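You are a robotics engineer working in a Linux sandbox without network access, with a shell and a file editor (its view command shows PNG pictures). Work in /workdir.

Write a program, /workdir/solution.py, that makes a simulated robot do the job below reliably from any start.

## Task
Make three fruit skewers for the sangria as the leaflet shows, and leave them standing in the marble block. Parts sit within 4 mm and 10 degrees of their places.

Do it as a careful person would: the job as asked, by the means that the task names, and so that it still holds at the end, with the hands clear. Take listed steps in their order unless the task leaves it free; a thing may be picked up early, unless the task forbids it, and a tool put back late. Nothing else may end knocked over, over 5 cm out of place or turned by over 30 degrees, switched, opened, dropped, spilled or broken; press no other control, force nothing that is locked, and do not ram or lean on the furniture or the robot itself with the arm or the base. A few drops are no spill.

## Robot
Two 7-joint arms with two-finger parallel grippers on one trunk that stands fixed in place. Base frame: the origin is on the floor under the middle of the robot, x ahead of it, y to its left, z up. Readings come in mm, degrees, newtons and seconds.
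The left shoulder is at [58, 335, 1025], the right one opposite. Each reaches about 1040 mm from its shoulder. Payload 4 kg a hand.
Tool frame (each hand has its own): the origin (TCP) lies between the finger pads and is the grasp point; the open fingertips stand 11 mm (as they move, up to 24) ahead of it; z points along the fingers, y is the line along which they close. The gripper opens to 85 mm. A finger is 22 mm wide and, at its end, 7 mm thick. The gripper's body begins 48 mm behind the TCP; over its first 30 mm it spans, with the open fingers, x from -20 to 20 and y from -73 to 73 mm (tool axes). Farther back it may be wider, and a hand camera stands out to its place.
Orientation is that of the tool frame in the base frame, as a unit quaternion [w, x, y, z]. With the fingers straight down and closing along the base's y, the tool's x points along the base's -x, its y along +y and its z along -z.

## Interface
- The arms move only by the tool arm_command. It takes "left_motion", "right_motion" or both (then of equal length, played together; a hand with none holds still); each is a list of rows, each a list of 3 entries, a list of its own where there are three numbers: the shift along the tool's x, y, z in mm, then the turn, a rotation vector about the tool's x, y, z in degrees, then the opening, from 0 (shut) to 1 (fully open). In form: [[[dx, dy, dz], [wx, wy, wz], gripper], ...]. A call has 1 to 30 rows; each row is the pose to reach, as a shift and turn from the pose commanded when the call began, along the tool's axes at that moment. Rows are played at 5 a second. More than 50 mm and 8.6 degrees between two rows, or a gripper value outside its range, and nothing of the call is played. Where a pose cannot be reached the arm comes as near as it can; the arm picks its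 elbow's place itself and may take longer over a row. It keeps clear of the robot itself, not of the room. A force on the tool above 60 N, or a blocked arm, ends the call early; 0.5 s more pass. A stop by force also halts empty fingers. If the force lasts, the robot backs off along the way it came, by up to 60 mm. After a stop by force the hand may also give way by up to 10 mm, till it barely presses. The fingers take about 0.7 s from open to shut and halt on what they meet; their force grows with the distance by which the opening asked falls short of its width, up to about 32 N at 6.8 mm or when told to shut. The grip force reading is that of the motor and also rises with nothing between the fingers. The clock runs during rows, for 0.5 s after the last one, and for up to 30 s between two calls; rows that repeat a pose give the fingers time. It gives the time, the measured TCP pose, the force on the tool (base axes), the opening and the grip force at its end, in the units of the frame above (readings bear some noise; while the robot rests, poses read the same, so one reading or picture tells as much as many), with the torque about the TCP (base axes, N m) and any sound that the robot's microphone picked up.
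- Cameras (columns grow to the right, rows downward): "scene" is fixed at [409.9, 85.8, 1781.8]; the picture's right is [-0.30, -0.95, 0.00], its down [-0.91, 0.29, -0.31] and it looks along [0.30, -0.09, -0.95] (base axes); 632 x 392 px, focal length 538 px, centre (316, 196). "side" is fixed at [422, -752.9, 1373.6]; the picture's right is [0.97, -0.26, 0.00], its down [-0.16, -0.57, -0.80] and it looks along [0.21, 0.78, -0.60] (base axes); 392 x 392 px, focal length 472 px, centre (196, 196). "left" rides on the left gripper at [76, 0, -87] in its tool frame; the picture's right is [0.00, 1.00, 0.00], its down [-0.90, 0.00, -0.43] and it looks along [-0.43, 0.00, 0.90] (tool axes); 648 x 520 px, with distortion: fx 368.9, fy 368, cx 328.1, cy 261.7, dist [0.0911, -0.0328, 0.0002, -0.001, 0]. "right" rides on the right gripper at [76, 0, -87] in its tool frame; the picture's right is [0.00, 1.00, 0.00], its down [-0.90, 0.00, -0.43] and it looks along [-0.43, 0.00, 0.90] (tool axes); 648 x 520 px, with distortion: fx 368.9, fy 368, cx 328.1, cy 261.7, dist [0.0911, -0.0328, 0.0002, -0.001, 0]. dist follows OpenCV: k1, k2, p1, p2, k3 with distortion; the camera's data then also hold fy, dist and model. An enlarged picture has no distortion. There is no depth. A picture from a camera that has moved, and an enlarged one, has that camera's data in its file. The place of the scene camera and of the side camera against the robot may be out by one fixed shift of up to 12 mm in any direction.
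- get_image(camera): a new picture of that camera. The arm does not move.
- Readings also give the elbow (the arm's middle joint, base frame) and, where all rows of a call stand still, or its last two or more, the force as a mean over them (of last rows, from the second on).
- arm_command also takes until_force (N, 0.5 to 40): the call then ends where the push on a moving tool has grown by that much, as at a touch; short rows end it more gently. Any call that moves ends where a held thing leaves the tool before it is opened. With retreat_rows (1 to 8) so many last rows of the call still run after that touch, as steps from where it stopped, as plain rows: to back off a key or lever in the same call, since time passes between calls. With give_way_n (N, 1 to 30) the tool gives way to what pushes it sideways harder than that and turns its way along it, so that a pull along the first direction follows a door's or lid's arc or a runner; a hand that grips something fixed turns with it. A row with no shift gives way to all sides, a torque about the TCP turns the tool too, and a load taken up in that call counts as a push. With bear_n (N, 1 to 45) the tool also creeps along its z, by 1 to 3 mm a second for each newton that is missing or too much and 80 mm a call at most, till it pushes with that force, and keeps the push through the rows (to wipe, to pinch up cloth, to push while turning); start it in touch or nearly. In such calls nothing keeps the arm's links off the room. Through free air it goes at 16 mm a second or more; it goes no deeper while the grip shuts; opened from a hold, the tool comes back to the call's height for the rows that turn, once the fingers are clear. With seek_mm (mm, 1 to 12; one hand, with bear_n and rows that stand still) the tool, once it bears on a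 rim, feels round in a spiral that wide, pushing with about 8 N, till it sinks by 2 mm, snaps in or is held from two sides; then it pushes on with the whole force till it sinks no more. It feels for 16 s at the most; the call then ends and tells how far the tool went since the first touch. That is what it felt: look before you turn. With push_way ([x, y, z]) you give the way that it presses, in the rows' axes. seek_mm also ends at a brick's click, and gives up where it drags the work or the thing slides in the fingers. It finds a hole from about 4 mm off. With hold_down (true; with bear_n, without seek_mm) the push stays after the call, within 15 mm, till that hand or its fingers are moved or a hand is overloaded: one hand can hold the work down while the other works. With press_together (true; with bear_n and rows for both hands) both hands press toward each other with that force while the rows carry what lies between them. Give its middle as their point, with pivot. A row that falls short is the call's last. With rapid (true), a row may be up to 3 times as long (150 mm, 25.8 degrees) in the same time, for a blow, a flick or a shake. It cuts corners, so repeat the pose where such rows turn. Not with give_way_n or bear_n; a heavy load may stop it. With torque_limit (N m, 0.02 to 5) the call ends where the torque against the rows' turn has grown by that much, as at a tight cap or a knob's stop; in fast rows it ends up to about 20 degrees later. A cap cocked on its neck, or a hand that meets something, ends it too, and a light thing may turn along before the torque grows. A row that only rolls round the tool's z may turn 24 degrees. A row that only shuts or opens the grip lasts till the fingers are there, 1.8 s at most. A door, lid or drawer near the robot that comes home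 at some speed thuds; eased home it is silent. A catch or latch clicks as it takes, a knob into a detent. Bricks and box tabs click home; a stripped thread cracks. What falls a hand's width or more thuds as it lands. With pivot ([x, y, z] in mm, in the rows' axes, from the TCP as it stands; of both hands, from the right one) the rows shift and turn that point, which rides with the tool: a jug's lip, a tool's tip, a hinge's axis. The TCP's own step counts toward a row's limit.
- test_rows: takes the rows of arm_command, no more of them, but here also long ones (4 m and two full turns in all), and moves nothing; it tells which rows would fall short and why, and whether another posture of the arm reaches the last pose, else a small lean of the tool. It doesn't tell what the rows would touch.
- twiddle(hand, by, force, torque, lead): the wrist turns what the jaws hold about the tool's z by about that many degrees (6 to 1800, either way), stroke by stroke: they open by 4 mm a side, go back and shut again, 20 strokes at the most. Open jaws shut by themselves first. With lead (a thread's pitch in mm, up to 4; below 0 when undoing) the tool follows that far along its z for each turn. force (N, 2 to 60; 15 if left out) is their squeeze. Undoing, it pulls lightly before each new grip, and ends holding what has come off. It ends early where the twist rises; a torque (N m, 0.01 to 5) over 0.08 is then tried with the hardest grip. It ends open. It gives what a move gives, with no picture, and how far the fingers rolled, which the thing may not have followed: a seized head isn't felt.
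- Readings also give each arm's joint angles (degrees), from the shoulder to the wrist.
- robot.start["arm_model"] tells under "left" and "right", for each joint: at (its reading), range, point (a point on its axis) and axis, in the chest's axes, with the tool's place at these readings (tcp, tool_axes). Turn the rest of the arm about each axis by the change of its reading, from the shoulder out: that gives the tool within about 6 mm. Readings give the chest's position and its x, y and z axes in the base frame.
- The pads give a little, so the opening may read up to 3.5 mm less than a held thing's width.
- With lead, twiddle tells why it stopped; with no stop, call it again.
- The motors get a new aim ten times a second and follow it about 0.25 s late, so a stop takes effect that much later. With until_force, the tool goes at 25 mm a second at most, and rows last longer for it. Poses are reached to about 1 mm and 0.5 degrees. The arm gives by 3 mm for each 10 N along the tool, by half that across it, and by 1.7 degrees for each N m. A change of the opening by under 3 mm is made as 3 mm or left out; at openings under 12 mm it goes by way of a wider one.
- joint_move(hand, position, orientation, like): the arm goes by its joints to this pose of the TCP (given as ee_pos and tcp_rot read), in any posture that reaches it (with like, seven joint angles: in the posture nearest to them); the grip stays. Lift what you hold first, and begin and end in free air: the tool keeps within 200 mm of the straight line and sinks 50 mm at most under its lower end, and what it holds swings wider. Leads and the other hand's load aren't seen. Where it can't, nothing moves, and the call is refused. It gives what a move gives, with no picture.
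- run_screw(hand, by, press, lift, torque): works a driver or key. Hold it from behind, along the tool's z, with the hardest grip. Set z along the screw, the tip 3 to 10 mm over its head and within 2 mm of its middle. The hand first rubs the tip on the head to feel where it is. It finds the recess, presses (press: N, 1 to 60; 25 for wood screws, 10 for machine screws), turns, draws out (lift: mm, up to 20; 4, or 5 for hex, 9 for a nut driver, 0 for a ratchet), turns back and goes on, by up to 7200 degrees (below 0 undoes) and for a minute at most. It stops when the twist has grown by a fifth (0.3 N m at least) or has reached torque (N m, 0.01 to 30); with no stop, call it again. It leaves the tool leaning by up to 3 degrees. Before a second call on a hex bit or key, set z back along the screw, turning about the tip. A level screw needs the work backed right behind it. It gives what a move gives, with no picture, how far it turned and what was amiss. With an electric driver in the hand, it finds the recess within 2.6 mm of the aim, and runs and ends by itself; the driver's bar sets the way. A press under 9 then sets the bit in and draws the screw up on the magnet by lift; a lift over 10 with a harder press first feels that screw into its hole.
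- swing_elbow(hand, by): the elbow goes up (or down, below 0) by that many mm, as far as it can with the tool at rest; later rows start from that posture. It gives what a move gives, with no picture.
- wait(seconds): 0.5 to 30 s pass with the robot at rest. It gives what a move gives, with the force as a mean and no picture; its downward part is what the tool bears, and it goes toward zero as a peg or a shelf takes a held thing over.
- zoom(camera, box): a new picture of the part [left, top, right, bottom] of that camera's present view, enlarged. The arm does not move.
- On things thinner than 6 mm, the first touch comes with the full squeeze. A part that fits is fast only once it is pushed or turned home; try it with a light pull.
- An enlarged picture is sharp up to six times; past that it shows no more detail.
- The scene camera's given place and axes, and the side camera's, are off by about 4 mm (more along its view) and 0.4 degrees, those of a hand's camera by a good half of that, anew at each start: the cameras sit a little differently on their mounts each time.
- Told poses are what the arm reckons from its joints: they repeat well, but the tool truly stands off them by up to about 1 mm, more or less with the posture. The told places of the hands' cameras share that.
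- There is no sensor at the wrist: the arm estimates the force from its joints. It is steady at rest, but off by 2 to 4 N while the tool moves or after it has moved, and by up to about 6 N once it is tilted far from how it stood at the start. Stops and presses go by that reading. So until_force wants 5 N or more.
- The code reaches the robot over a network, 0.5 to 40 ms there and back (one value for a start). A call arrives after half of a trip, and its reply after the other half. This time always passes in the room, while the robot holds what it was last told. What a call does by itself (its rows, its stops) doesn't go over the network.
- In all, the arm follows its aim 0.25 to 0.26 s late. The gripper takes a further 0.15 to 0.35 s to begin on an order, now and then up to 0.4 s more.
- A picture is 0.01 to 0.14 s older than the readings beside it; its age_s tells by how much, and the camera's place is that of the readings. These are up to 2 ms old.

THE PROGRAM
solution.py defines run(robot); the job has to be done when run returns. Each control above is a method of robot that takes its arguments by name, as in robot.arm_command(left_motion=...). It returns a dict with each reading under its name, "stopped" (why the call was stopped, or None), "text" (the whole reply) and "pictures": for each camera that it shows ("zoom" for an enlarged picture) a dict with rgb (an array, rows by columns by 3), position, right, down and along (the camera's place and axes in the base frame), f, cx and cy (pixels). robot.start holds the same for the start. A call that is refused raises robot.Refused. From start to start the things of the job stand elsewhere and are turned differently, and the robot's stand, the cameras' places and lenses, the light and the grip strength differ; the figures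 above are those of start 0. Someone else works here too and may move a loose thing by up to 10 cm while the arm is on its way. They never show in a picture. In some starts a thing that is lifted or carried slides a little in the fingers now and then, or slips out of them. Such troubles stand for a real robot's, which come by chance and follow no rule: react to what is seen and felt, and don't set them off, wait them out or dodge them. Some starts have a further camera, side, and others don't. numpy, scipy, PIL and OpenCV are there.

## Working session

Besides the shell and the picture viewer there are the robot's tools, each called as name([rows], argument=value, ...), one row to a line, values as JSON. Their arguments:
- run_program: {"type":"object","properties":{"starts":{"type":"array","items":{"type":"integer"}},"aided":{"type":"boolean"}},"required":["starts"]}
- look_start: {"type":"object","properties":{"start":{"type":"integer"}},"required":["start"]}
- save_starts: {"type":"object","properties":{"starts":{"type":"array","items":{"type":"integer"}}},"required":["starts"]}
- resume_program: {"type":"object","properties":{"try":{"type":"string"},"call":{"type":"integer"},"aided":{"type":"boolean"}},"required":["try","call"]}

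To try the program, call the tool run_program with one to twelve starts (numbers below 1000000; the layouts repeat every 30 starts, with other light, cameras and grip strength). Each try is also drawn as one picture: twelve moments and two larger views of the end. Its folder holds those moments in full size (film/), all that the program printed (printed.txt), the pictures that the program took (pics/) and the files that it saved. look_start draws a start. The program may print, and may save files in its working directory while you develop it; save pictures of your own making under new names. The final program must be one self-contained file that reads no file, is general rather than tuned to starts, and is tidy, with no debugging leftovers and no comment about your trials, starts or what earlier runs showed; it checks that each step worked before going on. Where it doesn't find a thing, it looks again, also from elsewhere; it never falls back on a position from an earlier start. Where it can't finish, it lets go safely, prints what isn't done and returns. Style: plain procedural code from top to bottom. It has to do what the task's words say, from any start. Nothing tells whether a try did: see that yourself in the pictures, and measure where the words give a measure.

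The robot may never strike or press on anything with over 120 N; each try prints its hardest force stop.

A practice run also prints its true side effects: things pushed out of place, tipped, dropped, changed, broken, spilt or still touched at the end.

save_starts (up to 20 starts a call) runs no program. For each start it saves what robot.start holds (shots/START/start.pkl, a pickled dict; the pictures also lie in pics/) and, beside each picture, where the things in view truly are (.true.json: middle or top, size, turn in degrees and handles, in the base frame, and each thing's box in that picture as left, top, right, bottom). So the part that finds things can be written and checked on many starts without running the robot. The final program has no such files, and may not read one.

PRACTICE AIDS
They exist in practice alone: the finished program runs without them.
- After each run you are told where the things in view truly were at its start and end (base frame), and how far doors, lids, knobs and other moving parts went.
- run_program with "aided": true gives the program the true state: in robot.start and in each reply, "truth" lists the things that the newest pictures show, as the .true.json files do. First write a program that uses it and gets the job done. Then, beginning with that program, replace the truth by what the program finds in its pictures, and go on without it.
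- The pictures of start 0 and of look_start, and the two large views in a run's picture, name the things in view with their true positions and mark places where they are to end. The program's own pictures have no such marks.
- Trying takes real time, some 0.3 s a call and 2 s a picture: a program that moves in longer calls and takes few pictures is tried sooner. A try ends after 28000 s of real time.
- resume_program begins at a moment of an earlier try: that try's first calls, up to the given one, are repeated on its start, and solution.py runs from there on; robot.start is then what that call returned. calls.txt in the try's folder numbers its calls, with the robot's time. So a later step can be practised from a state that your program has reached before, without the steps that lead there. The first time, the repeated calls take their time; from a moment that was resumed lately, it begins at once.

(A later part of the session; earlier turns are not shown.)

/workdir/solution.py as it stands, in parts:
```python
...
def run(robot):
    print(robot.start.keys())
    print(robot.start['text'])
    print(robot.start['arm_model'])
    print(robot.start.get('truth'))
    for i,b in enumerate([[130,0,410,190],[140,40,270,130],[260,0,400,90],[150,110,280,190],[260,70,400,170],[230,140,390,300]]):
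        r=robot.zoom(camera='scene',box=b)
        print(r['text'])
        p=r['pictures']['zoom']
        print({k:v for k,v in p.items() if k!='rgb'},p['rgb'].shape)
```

View /workdir/runs/002_start0/pics/001_zoom.png

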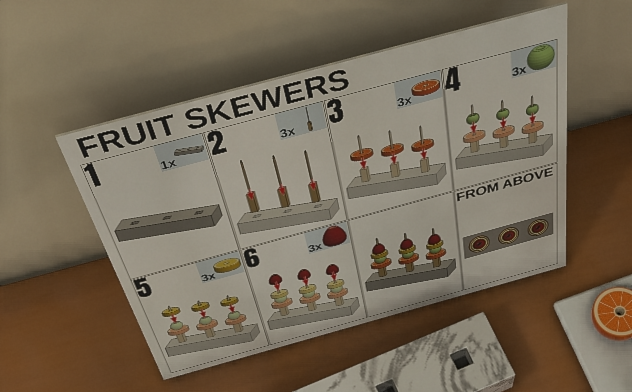

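View /workdir/runs/002_start0/pics/002_zoom.png

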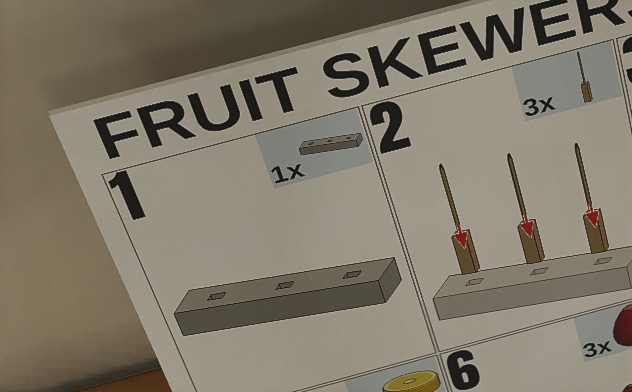

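View /workdir/runs/002_start0/pics/003_zoom.png

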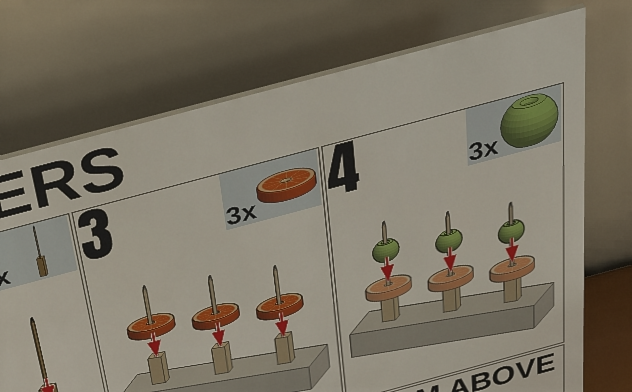

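View /workdir/runs/002_start0/pics/004_zoom.png

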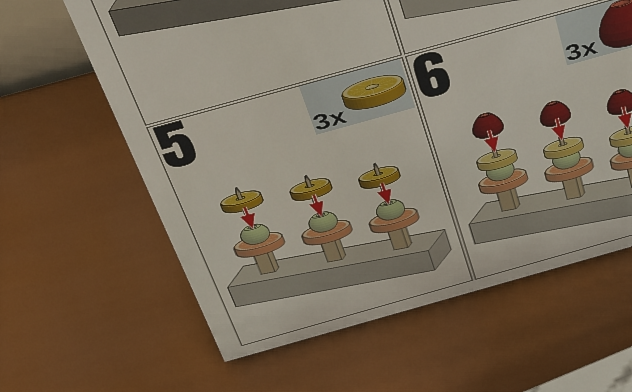

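View /workdir/runs/002_start0/pics/005_zoom.png

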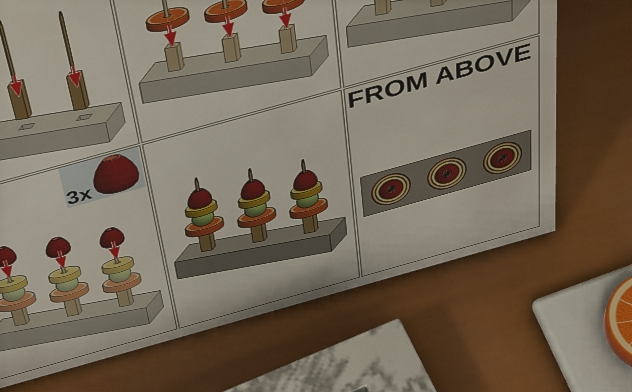

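View /workdir/runs/002_start0/pics/006_zoom.png

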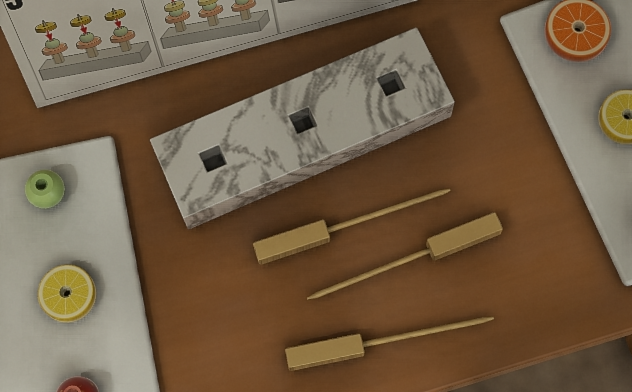

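View /workdir/runs/002_start0/film.png

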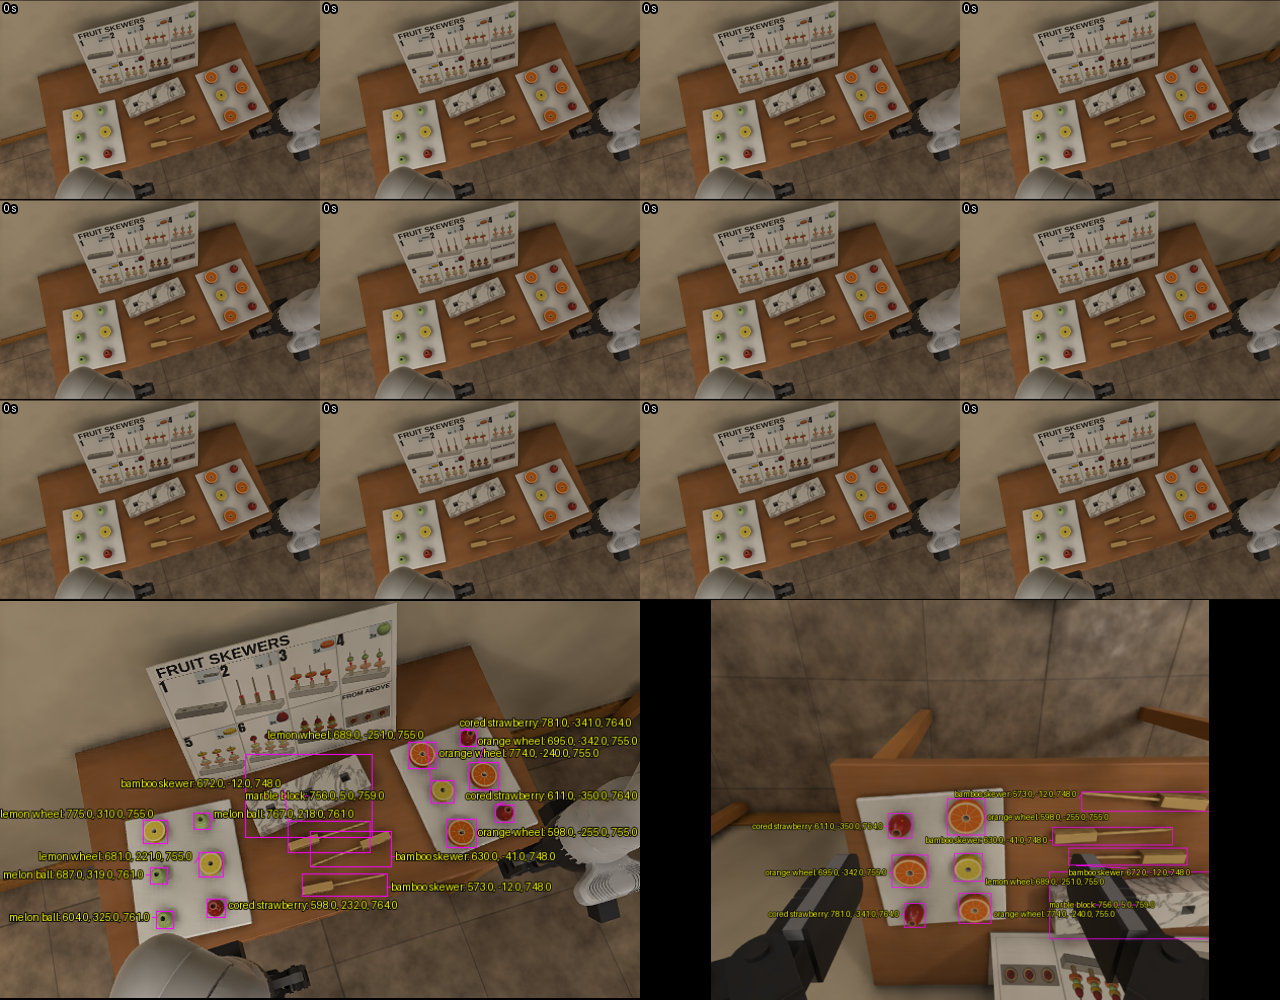

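```bash
cd /workdir; mkdir -p w; cat > w/mont.py <<'E'
import pickle,numpy as np,cv2,json,glob
ims=[]
for s in range(20):
    d=pickle.load(open(f'shots/{s}/start.pkl','rb'))
    p=d['pictures']['scene']
    im=p['rgb'][:,:,::-1].copy()
    print(s,list(d['pictures']),im.shape,p['position'],p['along'],p['f'],d['left_ee_pos'],d['right_ee_pos'],d['left_tcp_rot'],d['chest position'], d['pictures']['left']['rgb'].shape, d['pictures']['left']['f'])
    im=cv2.resize(im,(632,392))
    cv2.putText(im,str(s),(5,25),0,0.8,(0,255,255),2)
    ims.append(im)
for k in range(0,20,6):
    g=ims[k:k+6]
    while len(g)<6: g.append(np.zeros_like(ims[0]))
    cv2.imwrite(f'w/m{k}.png',np.vstack([np.hstack(g[i:i+2]) for i in (0,2,4)]))
for s in range(20):
    t=json.load(open(f'shots/{s}/pics/000_scene.true.json'))['things']
    print(s,len(t))
    for n in ['marble block','bamboo skewer','orange wheel','melon ball','lemon wheel','cored strawberry']:
        print('   ',n,[(x['centre'],x['yaw']) for x in t if x['name']==n], {tuple(x['size']) for x in t if x['name']==n})
    print({x['name'] for x in t})
E
python3 w/mont.py | cut -c1-260
```

```text
0 ['scene', 'right', 'left', 'side'] (392, 632, 3) [ 409.9   85.8 1781.8] [ 0.2992 -0.0945 -0.9495] 538.5 [427.8, 169.0, 1073.5] [479.7, -256.1, 1031.2] [0.0, 0.0, 1.0, 0.0] [0.0, 0.0, 1024.7] (520, 648, 3) 368.9
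1 ['scene', 'right', 'left', 'side'] (392, 632, 3) [ 427.7  -67.1 1783.4] [ 0.2068  0.0426 -0.9775] 536.9 [431.4, 161.4, 1092.0] [498.3, -216.7, 1005.8] [-0.001, -0.003, 1.0, -0.003] [0.1, -0.0, 1025.0] (520, 648, 3) 368.9
2 ['scene', 'right', 'left', 'side'] (392, 632, 3) [ 424.1 -211.5 1752.1] [ 0.1234  0.2101 -0.9699] 405.3 [498.0, 217.6, 1048.5] [412.3, -203.4, 1099.3] [0.0, 0.0, 1.0, 0.0] [-0.0, -0.0, 1024.8] (520, 648, 3) 368.9
3 ['scene', 'right', 'left', 'side'] (392, 632, 3) [ 424.1 -124.8 1785.7] [ 0.1812  0.1832 -0.9662] 538.5 [437.7, 141.0, 1076.2] [470.6, -271.8, 1034.7] [0.0, 0.0, 1.0, 0.0] [0.1, -0.1, 1024.9] (520, 648, 3) 368.9
4 ['scene', 'right', 'left', 'side'] (392, 632, 3) [ 416.3  121.3 1791.3] [ 0.144  -0.1057 -0.9839] 377.1 [429.2, 164.3, 1055.1] [500.5, -210.3, 1025.8] [0.0, 0.002, 1.0, 0.0] [0.1, 0.0, 1024.8] (520, 648, 3) 368.9
5 ['scene', 'right', 'left', 'side'] (392, 632, 3) [ 428.9 -266.4 1734.3] [ 0.1425  0.2891 -0.9466] 394.7 [498.0, 217.2, 1014.2] [427.3, -169.2, 1090.8] [0.0, 0.0, 1.0, -0.001] [-0.1, -0.0, 1024.7] (520, 648, 3) 368.9
6 ['scene', 'right', 'left', 'side'] (392, 632, 3) [ 395.6 -278.2 1740.3] [ 0.1839  0.3007 -0.9358] 400.5 [507.0, 194.9, 1041.4] [420.1, -185.9, 1073.2] [0.0, 0.0, 1.0, 0.0] [0.2, 0.1, 1024.8] (520, 648, 3) 368.9
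7 ['scene', 'right', 'left', 'side'] (392, 632, 3) [ 432.6 -237.3 1757.6] [ 0.1957  0.191  -0.9619] 429.3 [436.3, 145.4, 1070.2] [420.6, -185.0, 1087.2] [0.0, 0.0, 1.0, 0.0] [0.0, 0.0, 1024.6] (520, 648, 3) 368.9
8 ['scene', 'right', 'left', 'side'] (392, 632, 3) [ 576.9  -65.7 1793. ] [-0.0135  0.1206 -0.9926] 323.4 [520.1, 156.9, 1005.2] [494.4, -226.4, 1028.9] [0.0, 0.0, 1.0, 0.0] [-0.0, 0.1, 1024.8] (520, 648, 3) 368.9
9 ['scene', 'right', 'left', 'side'] (392, 632, 3) [ 290.1  197.1 2101. ] [ 0.2181 -0.1349 -0.9665] 538.5 [437.8, 139.6, 1094.1] [472.3, -269.0, 1063.2] [0.002, 0.001, 1.0, -0.001] [0.1, -0.1, 1024.8] (520, 648, 3) 368.9
10 ['scene', 'right', 'left', 'side'] (392, 632, 3) [ 519.9  110.3 1802.8] [ 0.0959 -0.163  -0.9819] 417.9 [494.4, 225.4, 1037.0] [405.3, -216.6, 1097.7] [0.0, 0.0, 1.0, 0.0] [-0.1, 0.2, 1025.0] (520, 648, 3) 368.9
11 ['scene', 'right', 'left', 'side'] (392, 632, 3) [ 343.5 -134.4 1768.4] [ 0.2965  0.2048 -0.9328] 538.5 [437.6, 140.4, 1055.7] [471.4, -270.4, 1059.3] [0.0, 0.0, 1.0, 0.0] [0.1, -0.2, 1024.8] (520, 648, 3) 368.9
12 ['scene', 'right', 'left', 'side'] (392, 632, 3) [ 765.2  -65.5 1791.4] [-0.1392  0.0321 -0.9898] 538.5 [517.1, 167.5, 1026.1] [509.2, -190.4, 1017.6] [0.0, 0.0, 1.0, 0.0] [-0.2, 0.0, 1024.9] (520, 648, 3) 368.9
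13 ['scene', 'right', 'left', 'side'] (392, 632, 3) [ 263.1  378.8 2059. ] [ 0.2813 -0.2984 -0.9121] 538.5 [498.4, 216.6, 1052.6] [503.2, -205.4, 998.9] [0.0, 0.0, 1.0, 0.0] [-0.2, 0.1, 1024.7] (520, 648, 3) 368.9
14 ['scene', 'right', 'left', 'side'] (392, 632, 3) [ 374.2 -194.3 1781. ] [ 0.1797  0.2017 -0.9628] 398.5 [439.8, 132.1, 1057.0] [434.3, -150.7, 1090.4] [0.0, 0.0, 1.0, 0.0] [0.0, -0.1, 1024.7] (520, 648, 3) 368.9
15 ['scene', 'right', 'left', 'side'] (392, 632, 3) [ 232.6  288.9 2081.5] [ 0.3018 -0.2402 -0.9226] 538.5 [521.0, 156.6, 1033.6] [465.1, -281.0, 1060.8] [0.0, -0.001, 1.0, -0.002] [-0.0, 0.0, 1025.0] (520, 648, 3) 368.9
16 ['scene', 'right', 'left', 'side'] (392, 632, 3) [ 628.8  315.7 1753.3] [-0.0683 -0.3234 -0.9438] 371.0 [514.1, 177.2, 1033.5] [487.6, -240.3, 1071.7] [0.0, -0.001, 1.0, 0.0] [-0.1, 0.0, 1024.7] (520, 648, 3) 368.9
17 ['scene', 'right', 'left', 'side'] (392, 632, 3) [ 372.   -11.4 1757.3] [ 0.3177  0.0715 -0.9455] 538.5 [481.1, 252.7, 1013.2] [491.0, -233.0, 992.3] [0.0, 0.0, 1.0, 0.0] [0.2, -0.2, 1025.0] (520, 648, 3) 368.9
18 ['scene', 'right', 'left', 'side'] (392, 632, 3) [ 413.8  -13.8 1791.8] [ 0.2972  0.0393 -0.954 ] 538.5 [435.8, 148.3, 1053.3] [425.3, -175.3, 1060.6] [0.0, -0.001, 1.0, 0.0] [-0.0, -0.1, 1024.8] (520, 648, 3) 368.9
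19 ['scene', 'right', 'left', 'side'] (392, 632, 3) [ 668.4 -139.6 1790.6] [ 0.0023  0.2334 -0.9724] 325.6 [497.4, 218.9, 992.1] [485.5, -244.0, 1048.3] [0.001, 0.0, 1.0, 0.001] [0.1, 0.1, 1024.9] (520, 648, 3) 368.9
0 16
    marble block [([756.0, 5.0, 759.0], -83.0)] {(236.0, 72.0, 38.0)}
    bamboo skewer [([573.0, -12.0, 748.0], 84.0), ([630.0, -41.0, 748.0], -85.0), ([672.0, -12.0, 748.0], 92.0)] {(16.0, 16.0, 165.0)}
    orange wheel [([774.0, -240.0, 755.0], 45.0), ([598.0, -255.0, 755.0], -5.0), ([695.0, -342.0, 755.0], -20.0)] {(51.0, 54.0, 12.0)}
    melon ball [([604.0, 325.0, 761.0], 151.0), ([687.0, 319.0, 761.0], -43.0), ([767.0, 218.0, 761.0], 103.0)] {(29.0, 31.0, 25.0)}
    lemon wheel [([775.0, 310.0, 755.0], -20.0), ([681.0, 221.0, 755.0], -86.0), ([689.0, -251.0, 755.0], 83.0)] {(42.0, 44.0, 12.0)}
    cored strawberry [([611.0, -350.0, 764.0], -105.0), ([598.0, 232.0, 764.0], 130.0), ([781.0, -341.0, 764.0], -110.0)] {(32.0, 34.0, 31.0)}
{'melon ball', 'marble block', 'lemon wheel', 'cored strawberry', 'orange wheel', 'bamboo skewer'}
1 16
    marble block [([749.0, -27.0, 759.0], -89.0)] {(236.0, 72.0, 38.0)}
    bamboo skewer [([584.0, -24.0, 748.0], 90.0), ([631.0, 35.0, 748.0], -95.0), ([681.0, 10.0, 748.0], 86.0)] {(16.0, 16.0, 165.0)}
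    orange wheel [([763.0, -249.0, 755.0], 39.0), ([587.0, -245.0, 755.0], -11.0), ([675.0, -342.0, 755.0], -26.0)] {(51.0, 54.0, 12.0)}
    melon ball [([606.0, 301.0, 761.0], 151.0), ([689.0, 297.0, 761.0], -43.0), ([770.0, 196.0, 761.0], 104.0)] {(29.0, 31.0, 25.0)}
    lemon wheel [([777.0, 289.0, 755.0], -19.0), ([684.0, 198.0, 755.0], -85.0), ([678.0, -251.0, 755.0], 77.0)] {(42.0, 44.0, 12.0)}
    cored strawberry [([590.0, -341.0, 764.0], -111.0), ([601.0, 208.0, 764.0], 131.0), ([759.0, -350.0, 764.0], -116.0)] {(32.0, 34.0, 31.0)}
{'melon ball', 'marble block', 'lemon wheel', 'cored strawberry', 'orange wheel', 'bamboo skewer'}
2 16
    marble block [([761.0, -11.0, 759.0], -91.0)] {(236.0, 72.0, 38.0)}
    bamboo skewer [([584.0, -47.0, 748.0], 94.0), ([635.0, 24.0, 748.0], -82.0), ([687.0, 13.0, 748.0], 86.0)] {(16.0, 16.0, 165.0)}
    orange wheel [([776.0, -242.0, 755.0], 34.0), ([601.0, -222.0, 755.0], -16.0), ([680.0, -327.0, 755.0], -31.0)] {(51.0, 54.0, 12.0)}
    melon ball [([583.0, 284.0, 761.0], 155.0), ([667.0, 285.0, 761.0], -39.0), ([754.0, 190.0, 761.0], 107.0)] {(29.0, 31.0, 25.0)}
    lemon wheel [([755.0, 283.0, 755.0], -16.0), ([668.0, 187.0, 755.0], -82.0), ([691.0, -237.0, 755.0], 72.0)] {(42.0, 44.0, 12.0)}
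    cored strawberry [([595.0, -318.0, 764.0], -116.0), ([585.0, 191.0, 764.0], 135.0), ([764.0, -342.0, 764.0], -121.0)] {(32.0, 34.0, 31.0)}
{'melon ball', 'marble block', 'lemon wheel', 'cored strawberry', 'orange wheel', 'bamboo skewer'}
3 16
    marble block [([782.0, -14.0, 759.0], -88.0)] {(236.0, 72.0, 38.0)}
    bamboo skewer [([572.0, -17.0, 748.0], 103.0), ([635.0, -43.0, 748.0], -92.0), ([711.0, 48.0, 748.0], 91.0)] {(16.0, 16.0, 165.0)}
    orange wheel [([763.0, -233.0, 755.0], 39.0), ([588.0, -227.0, 755.0], -12.0), ([674.0, -325.0, 755.0], -27.0)] {(51.0, 54.0, 12.0)}
    melon ball [([605.0, 326.0, 761.0], 157.0), ([689.0, 329.0, 761.0], -37.0), ([779.0, 237.0, 761.0], 109.0)] {(29.0, 31.0, 25.0)}
    lemon wheel [([777.0, 330.0, 755.0], -14.0), ([693.0, 231.0, 755.0], -80.0), ([678.0, -234.0, 755.0], 77.0)] {(42.0, 44.0, 12.0)}
    cored strawberry [([589.0, -323.0, 764.0], -111.0), ([610.0, 233.0, 764.0], 137.0), ([759.0, -334.0, 764.0], -116.0)] {(32.0, 34.0, 31.0)}
{'melon ball', 'marble block', 'lemon wheel', 'cored strawberry', 'orange wheel', 'bamboo skewer'}
4 16
    marble block [([753.0, 20.0, 759.0], -96.0)] {(236.0, 72.0, 38.0)}
    bamboo skewer [([578.0, -62.0, 748.0], 84.0), ([629.0, -1.0, 748.0], -88.0), ([671.0, 7.0, 748.0], 91.0)] {(16.0, 16.0, 165.0)}
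    orange wheel [([760.0, -231.0, 755.0], 38.0), ([584.0, -224.0, 755.0], -12.0), ([670.0, -323.0, 755.0], -27.0)] {(51.0, 54.0, 12.0)}
    melon ball [([615.0, 341.0, 761.0], 155.0), ([698.0, 343.0, 761.0], -39.0), ([787.0, 248.0, 761.0], 108.0)] {(29.0, 31.0, 25.0)}
    lemon wheel [([787.0, 341.0, 755.0], -15.0), ([700.0, 244.0, 755.0], -81.0), ([675.0, -232.0, 755.0], 76.0)] {(42.0, 44.0, 12.0)}
    cored strawberry [([585.0, -320.0, 764.0], -112.0), ([617.0, 248.0, 764.0], 135.0), ([755.0, -332.0, 764.0], -117.0)] {(32.0, 34.0, 31.0)}
{'melon ball', 'marble block', 'lemon wheel', 'cored strawberry', 'orange wheel', 'bamboo skewer'}
5 16
    marble block [([761.0, -6.0, 759.0], -97.0)] {(236.0, 72.0, 38.0)}
    bamboo skewer [([571.0, 22.0, 748.0], 104.0), ([626.0, 18.0, 748.0], -92.0), ([683.0, 18.0, 748.0], 88.0)] {(16.0, 16.0, 165.0)}
    orange wheel [([773.0, -223.0, 755.0], 39.0), ([598.0, -217.0, 755.0], -12.0), ([684.0, -315.0, 755.0], -27.0)] {(51.0, 54.0, 12.0)}
    melon ball [([604.0, 314.0, 761.0], 150.0), ([687.0, 308.0, 761.0], -44.0), ([766.0, 205.0, 761.0], 103.0)] {(29.0, 31.0, 25.0)}
    lemon wheel [([775.0, 298.0, 755.0], -20.0), ([680.0, 209.0, 755.0], -86.0), ([688.0, -224.0, 755.0], 77.0)] {(42.0, 44.0, 12.0)}
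    cored strawberry [([599.0, -313.0, 764.0], -112.0), ([598.0, 221.0, 764.0], 130.0), ([769.0, -324.0, 764.0], -116.0)] {(32.0, 34.0, 31.0)}
{'melon ball', 'marble block', 'lemon wheel', 'cored strawberry', 'orange wheel', 'bamboo skewer'}
6 16
    marble block [([759.0, 28.0, 759.0], -97.0)] {(236.0, 72.0, 38.0)}
    bamboo skewer [([568.0, -27.0, 748.0], 88.0), ([614.0, 49.0, 748.0], -92.0), ([656.0, 39.0, 748.0], 89.0)] {(16.0, 16.0, 165.0)}
    orange wheel [([776.0, -226.0, 755.0], 44.0), ([601.0, -237.0, 755.0], -6.0), ([696.0, -326.0, 755.0], -21.0)] {(51.0, 54.0, 12.0)}
    melon ball [([608.0, 338.0, 761.0], 152.0), ([691.0, 334.0, 761.0], -42.0), ([773.0, 234.0, 761.0], 104.0)] {(29.0, 31.0, 25.0)}
    lemon wheel [([779.0, 326.0, 755.0], -19.0), ([687.0, 235.0, 755.0], -85.0), ([691.0, -235.0, 755.0], 82.0)] {(42.0, 44.0, 12.0)}
    cored strawberry [([611.0, -332.0, 764.0], -106.0), ([604.0, 245.0, 764.0], 131.0), ([781.0, -327.0, 764.0], -111.0)] {(32.0, 34.0, 31.0)}
{'melon ball', 'marble block', 'lemon wheel', 'cored strawberry', 'orange wheel', 'bamboo skewer'}
7 16
    marble block [([771.0, 3.0, 759.0], -89.0)] {(236.0, 72.0, 38.0)}
    bamboo skewer [([575.0, 53.0, 748.0], 90.0), ([637.0, 21.0, 748.0], -89.0), ([686.0, 1.0, 748.0], 88.0)] {(16.0, 16.0, 165.0)}
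    orange wheel [([772.0, -233.0, 755.0], 34.0), ([598.0, -213.0, 755.0], -17.0), ([676.0, -317.0, 755.0], -32.0)] {(51.0, 54.0, 12.0)}
    melon ball [([606.0, 317.0, 761.0], 155.0), ([690.0, 318.0, 761.0], -39.0), ([777.0, 222.0, 761.0], 107.0)] {(29.0, 31.0, 25.0)}
    lemon wheel [([778.0, 315.0, 755.0], -16.0), ([691.0, 219.0, 755.0], -82.0), ([687.0, -227.0, 755.0], 72.0)] {(42.0, 44.0, 12.0)}
    cored strawberry [([591.0, -309.0, 764.0], -116.0), ([608.0, 224.0, 764.0], 135.0), ([759.0, -334.0, 764.0], -121.0)] {(32.0, 34.0, 31.0)}
{'melon ball', 'marble block', 'lemon wheel', 'cored strawberry', 'orange wheel', 'bamboo skewer'}
8 16
    marble block [([774.0, 5.0, 759.0], -92.0)] {(236.0, 72.0, 38.0)}
    bamboo skewer [([574.0, -33.0, 748.0], 105.0), ([641.0, 19.0, 748.0], -90.0), ([704.0, -14.0, 748.0], 93.0)] {(16.0, 16.0, 165.0)}
    orange wheel [([756.0, -222.0, 755.0], 43.0), ([580.0, -229.0, 755.0], -8.0), ([674.0, -320.0, 755.0], -23.0)] {(51.0, 54.0, 12.0)}
    melon ball [([606.0, 317.0, 761.0], 150.0), ([689.0, 311.0, 761.0], -44.0), ([769.0, 209.0, 761.0], 103.0)] {(29.0, 31.0, 25.0)}
    lemon wheel [([777.0, 301.0, 755.0], -20.0), ([683.0, 213.0, 755.0], -86.0), ([671.0, -230.0, 755.0], 81.0)] {(42.0, 44.0, 12.0)}
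    cored strawberry [([589.0, -325.0, 764.0], -107.0), ([600.0, 224.0, 764.0], 130.0), ([759.0, -323.0, 764.0], -112.0)] {(32.0, 34.0, 31.0)}
{'melon ball', 'marble block', 'lemon wheel', 'cored strawberry', 'orange wheel', 'bamboo skewer'}
9 16
    marble block [([754.0, -28.0, 759.0], -89.0)] {(236.0, 72.0, 38.0)}
    bamboo skewer [([566.0, -42.0, 748.0], 94.0), ([642.0, 73.0, 748.0], -92.0), ([686.0, 6.0, 748.0], 92.0)] {(16.0, 16.0, 165.0)}
    orange wheel [([782.0, -219.0, 755.0], 41.0), ([606.0, -220.0, 755.0], -10.0), ([696.0, -315.0, 755.0], -25.0)] {(51.0, 54.0, 12.0)}
    melon ball [([607.0, 335.0, 761.0], 154.0), ([690.0, 334.0, 761.0], -40.0), ([775.0, 237.0, 761.0], 106.0)] {(29.0, 31.0, 25.0)}
    lemon wheel [([778.0, 330.0, 755.0], -17.0), ([689.0, 236.0, 755.0], -83.0), ([697.0, -224.0, 755.0], 79.0)] {(42.0, 44.0, 12.0)}
    cored strawberry [([611.0, -316.0, 764.0], -109.0), ([606.0, 242.0, 764.0], 133.0), ([781.0, -321.0, 764.0], -114.0)] {(32.0, 34.0, 31.0)}
{'melon ball', 'marble block', 'lemon wheel', 'cored strawberry', 'orange wheel', 'bamboo skewer'}
10 16
    marble block [([756.0, -1.0, 759.0], -86.0)] {(236.0, 72.0, 38.0)}
    bamboo skewer [([577.0, 21.0, 748.0], 84.0), ([639.0, -24.0, 748.0], -90.0), ([679.0, -30.0, 748.0], 86.0)] {(16.0, 16.0, 165.0)}
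    orange wheel [([776.0, -261.0, 755.0], 33.0), ([601.0, -239.0, 755.0], -17.0), ([679.0, -344.0, 755.0], -32.0)] {(51.0, 54.0, 12.0)}
    melon ball [([605.0, 316.0, 761.0], 156.0), ([688.0, 318.0, 761.0], -38.0), ([777.0, 224.0, 761.0], 108.0)] {(29.0, 31.0, 25.0)}
    lemon wheel [([777.0, 317.0, 755.0], -15.0), ([691.0, 220.0, 755.0], -81.0), ([691.0, -254.0, 755.0], 71.0)] {(42.0, 44.0, 12.0)}
    cored strawberry [([594.0, -334.0, 764.0], -117.0), ([608.0, 223.0, 764.0], 135.0), ([762.0, -361.0, 764.0], -122.0)] {(32.0, 34.0, 31.0)}
{'melon ball', 'marble block', 'lemon wheel', 'cored strawberry', 'orange wheel', 'bamboo skewer'}
11 16
    marble block [([777.0, -6.0, 759.0], -88.0)] {(236.0, 72.0, 38.0)}
    bamboo skewer [([581.0, 45.0, 748.0], 102.0), ([641.0, -3.0, 748.0], -89.0), ([696.0, 49.0, 748.0], 78.0)] {(16.0, 16.0, 165.0)}
    orange wheel [([778.0, -235.0, 755.0], 33.0), ([604.0, -213.0, 755.0], -17.0), ([681.0, -318.0, 755.0], -32.0)] {(51.0, 54.0, 12.0)}
    melon ball [([611.0, 341.0, 761.0], 157.0), ([694.0, 345.0, 761.0], -37.0), ([785.0, 253.0, 761.0], 109.0)] {(29.0, 31.0, 25.0)}
    lemon wheel [([782.0, 346.0, 755.0], -14.0), ([699.0, 247.0, 755.0], -80.0), ([693.0, -228.0, 755.0], 71.0)] {(42.0, 44.0, 12.0)}
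    cored strawberry [([596.0, -309.0, 764.0], -117.0), ([615.0, 248.0, 764.0], 137.0), ([764.0, -335.0, 764.0], -122.0)] {(32.0, 34.0, 31.0)}
{'melon ball', 'marble block', 'lemon wheel', 'cored strawberry', 'orange wheel', 'bamboo skewer'}
12 16
    marble block [([761.0, 20.0, 759.0], -89.0)] {(236.0, 72.0, 38.0)}
    bamboo skewer [([580.0, -1.0, 748.0], 97.0), ([629.0, -28.0, 748.0], -92.0), ([676.0, 10.0, 748.0], 91.0)] {(16.0, 16.0, 165.0)}
    orange wheel [([757.0, -213.0, 755.0], 43.0), ([582.0, -222.0, 755.0], -7.0), ([676.0, -312.0, 755.0], -22.0)] {(51.0, 54.0, 12.0)}
    melon ball [([611.0, 336.0, 761.0], 156.0), ([694.0, 338.0, 761.0], -38.0), ([783.0, 243.0, 761.0], 108.0)] {(29.0, 31.0, 25.0)}
    lemon wheel [([783.0, 336.0, 755.0], -15.0), ([697.0, 239.0, 755.0], -81.0), ([672.0, -221.0, 755.0], 81.0)] {(42.0, 44.0, 12.0)}
    cored strawberry [([591.0, -317.0, 764.0], -107.0), ([613.0, 243.0, 764.0], 135.0), ([761.0, -314.0, 764.0], -112.0)] {(32.0, 34.0, 31.0)}
{'melon ball', 'marble block', 'lemon wheel', 'cored strawberry', 'orange wheel', 'bamboo skewer'}
13 16
    marble block [([772.0, 27.0, 759.0], -85.0)] {(236.0, 72.0, 38.0)}
    bamboo skewer [([573.0, -23.0, 748.0], 98.0), ([632.0, -45.0, 748.0], -100.0), ([687.0, -51.0, 748.0], 91.0)] {(16.0, 16.0, 165.0)}
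    orange wheel [([771.0, -227.0, 755.0], 37.0), ([595.0, -217.0, 755.0], -13.0), ([679.0, -317.0, 755.0], -28.0)] {(51.0, 54.0, 12.0)}
    melon ball [([607.0, 347.0, 761.0], 154.0), ([691.0, 346.0, 761.0], -40.0), ([776.0, 249.0, 761.0], 106.0)] {(29.0, 31.0, 25.0)}
    lemon wheel [([779.0, 342.0, 755.0], -17.0), ([690.0, 248.0, 755.0], -83.0), ([686.0, -227.0, 755.0], 75.0)] {(42.0, 44.0, 12.0)}
    cored strawberry [([594.0, -313.0, 764.0], -113.0), ([607.0, 254.0, 764.0], 134.0), ([764.0, -328.0, 764.0], -118.0)] {(32.0, 34.0, 31.0)}
{'melon ball', 'marble block', 'lemon wheel', 'cored strawberry', 'orange wheel', 'bamboo skewer'}
14 16
    marble block [([754.0, -13.0, 759.0], -86.0)] {(236.0, 72.0, 38.0)}
    bamboo skewer [([574.0, 55.0, 748.0], 74.0), ([645.0, 7.0, 748.0], -89.0), ([682.0, 8.0, 748.0], 87.0)] {(16.0, 16.0, 165.0)}
    orange wheel [([755.0, -248.0, 755.0], 41.0), ([579.0, -248.0, 755.0], -10.0), ([669.0, -343.0, 755.0], -25.0)] {(51.0, 54.0, 12.0)}
    melon ball [([609.0, 355.0, 761.0], 155.0), ([692.0, 357.0, 761.0], -39.0), ([780.0, 262.0, 761.0], 108.0)] {(29.0, 31.0, 25.0)}
    lemon wheel [([780.0, 355.0, 755.0], -15.0), ([694.0, 259.0, 755.0], -81.0), ([670.0, -252.0, 755.0], 78.0)] {(42.0, 44.0, 12.0)}
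    cored strawberry [([583.0, -344.0, 764.0], -110.0), ([611.0, 262.0, 764.0], 135.0), ([754.0, -350.0, 764.0], -114.0)] {(32.0, 34.0, 31.0)}
{'melon ball', 'marble block', 'lemon wheel', 'cored strawberry', 'orange wheel', 'bamboo skewer'}
15 16
    marble block [([764.0, -23.0, 759.0], -78.0)] {(236.0, 72.0, 38.0)}
    bamboo skewer [([574.0, 28.0, 748.0], 81.0), ([625.0, -65.0, 748.0], -88.0), ([671.0, 81.0, 748.0], 95.0)] {(16.0, 16.0, 165.0)}
    orange wheel [([766.0, -244.0, 755.0], 41.0), ([591.0, -244.0, 755.0], -10.0), ([680.0, -339.0, 755.0], -25.0)] {(51.0, 54.0, 12.0)}
    melon ball [([590.0, 336.0, 761.0], 160.0), ([673.0, 343.0, 761.0], -34.0), ([768.0, 256.0, 761.0], 112.0)] {(29.0, 31.0, 25.0)}
    lemon wheel [([761.0, 348.0, 755.0], -11.0), ([682.0, 245.0, 755.0], -77.0), ([681.0, -248.0, 755.0], 78.0)] {(42.0, 44.0, 12.0)}
    cored strawberry [([595.0, -340.0, 764.0], -110.0), ([599.0, 243.0, 764.0], 140.0), ([765.0, -345.0, 764.0], -114.0)] {(32.0, 34.0, 31.0)}
{'melon ball', 'marble block', 'lemon wheel', 'cored strawberry', 'orange wheel', 'bamboo skewer'}
16 16
    marble block [([778.0, 16.0, 759.0], -93.0)] {(236.0, 72.0, 38.0)}
    bamboo skewer [([552.0, -25.0, 748.0], 89.0), ([620.0, 47.0, 748.0], -103.0), ([687.0, -19.0, 748.0], 86.0)] {(16.0, 16.0, 165.0)}
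    orange wheel [([757.0, -257.0, 755.0], 43.0), ([581.0, -266.0, 755.0], -7.0), ([676.0, -357.0, 755.0], -22.0)] {(51.0, 54.0, 12.0)}
    melon ball [([609.0, 314.0, 761.0], 158.0), ([692.0, 319.0, 761.0], -36.0), ([784.0, 228.0, 761.0], 110.0)] {(29.0, 31.0, 25.0)}
    lemon wheel [([781.0, 321.0, 755.0], -13.0), ([698.0, 221.0, 755.0], -79.0), ([672.0, -266.0, 755.0], 81.0)] {(42.0, 44.0, 12.0)}
    cored strawberry [([591.0, -362.0, 764.0], -107.0), ([615.0, 221.0, 764.0], 138.0), ([761.0, -359.0, 764.0], -112.0)] {(32.0, 34.0, 31.0)}
{'melon ball', 'marble block', 'lemon wheel', 'cored strawberry', 'orange wheel', 'bamboo skewer'}
17 16
    marble block [([760.0, 17.0, 759.0], -101.0)] {(236.0, 72.0, 38.0)}
    bamboo skewer [([570.0, -34.0, 748.0], 99.0), ([629.0, 55.0, 748.0], -89.0), ([669.0, 30.0, 748.0], 94.0)] {(16.0, 16.0, 165.0)}
    orange wheel [([774.0, -203.0, 755.0], 39.0), ([598.0, -197.0, 755.0], -12.0), ([685.0, -295.0, 755.0], -27.0)] {(51.0, 54.0, 12.0)}
    melon ball [([613.0, 335.0, 761.0], 148.0), ([696.0, 326.0, 761.0], -46.0), ([772.0, 222.0, 761.0], 101.0)] {(29.0, 31.0, 25.0)}
    lemon wheel [([783.0, 314.0, 755.0], -22.0), ([686.0, 229.0, 755.0], -88.0), ([689.0, -204.0, 755.0], 77.0)] {(42.0, 44.0, 12.0)}
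    cored strawberry [([600.0, -293.0, 764.0], -111.0), ([604.0, 243.0, 764.0], 128.0), ([770.0, -304.0, 764.0], -116.0)] {(32.0, 34.0, 31.0)}
{'melon ball', 'marble block', 'lemon wheel', 'cored strawberry', 'orange wheel', 'bamboo skewer'}
18 16
    marble block [([775.0, -10.0, 759.0], -82.0)] {(236.0, 72.0, 38.0)}
    bamboo skewer [([577.0, 63.0, 748.0], 99.0), ([638.0, -5.0, 748.0], -91.0), ([679.0, -43.0, 748.0], 86.0)] {(16.0, 16.0, 165.0)}
    orange wheel [([762.0, -205.0, 755.0], 48.0), ([588.0, -227.0, 755.0], -3.0), ([689.0, -310.0, 755.0], -18.0)] {(51.0, 54.0, 12.0)}
    melon ball [([588.0, 339.0, 761.0], 161.0), ([671.0, 349.0, 761.0], -33.0), ([767.0, 263.0, 761.0], 113.0)] {(29.0, 31.0, 25.0)}
    lemon wheel [([759.0, 355.0, 755.0], -10.0), ([682.0, 251.0, 755.0], -76.0), ([678.0, -220.0, 755.0], 86.0)] {(42.0, 44.0, 12.0)}
    cored strawberry [([604.0, -322.0, 764.0], -103.0), ([599.0, 247.0, 764.0], 141.0), ([774.0, -306.0, 764.0], -107.0)] {(32.0, 34.0, 31.0)}
{'melon ball', 'marble block', 'lemon wheel', 'cored strawberry', 'orange wheel', 'bamboo skewer'}
19 16
    marble block [([742.0, -1.0, 759.0], -90.0)] {(236.0, 72.0, 38.0)}
    bamboo skewer [([564.0, 11.0, 748.0], 89.0), ([623.0, 1.0, 748.0], -96.0), ([674.0, 12.0, 748.0], 94.0)] {(16.0, 16.0, 165.0)}
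    orange wheel [([768.0, -214.0, 755.0], 40.0), ([592.0, -213.0, 755.0], -10.0), ([682.0, -308.0, 755.0], -25.0)] {(51.0, 54.0, 12.0)}
    melon ball [([585.0, 356.0, 761.0], 155.0), ([668.0, 356.0, 761.0], -39.0), ([755.0, 260.0, 761.0], 107.0)] {(29.0, 31.0, 25.0)}
    lemon wheel [([757.0, 353.0, 755.0], -16.0), ([669.0, 257.0, 755.0], -82.0), ([683.0, -217.0, 755.0], 78.0)] {(42.0, 44.0, 12.0)}
    cored strawberry [([597.0, -309.0, 764.0], -110.0), ([586.0, 263.0, 764.0], 134.0), ([767.0, -315.0, 764.0], -115.0)] {(32.0, 34.0, 31.0)}
{'melon ball', 'marble block', 'lemon wheel', 'cored strawberry', 'orange wheel', 'bamboo skewer'}
```

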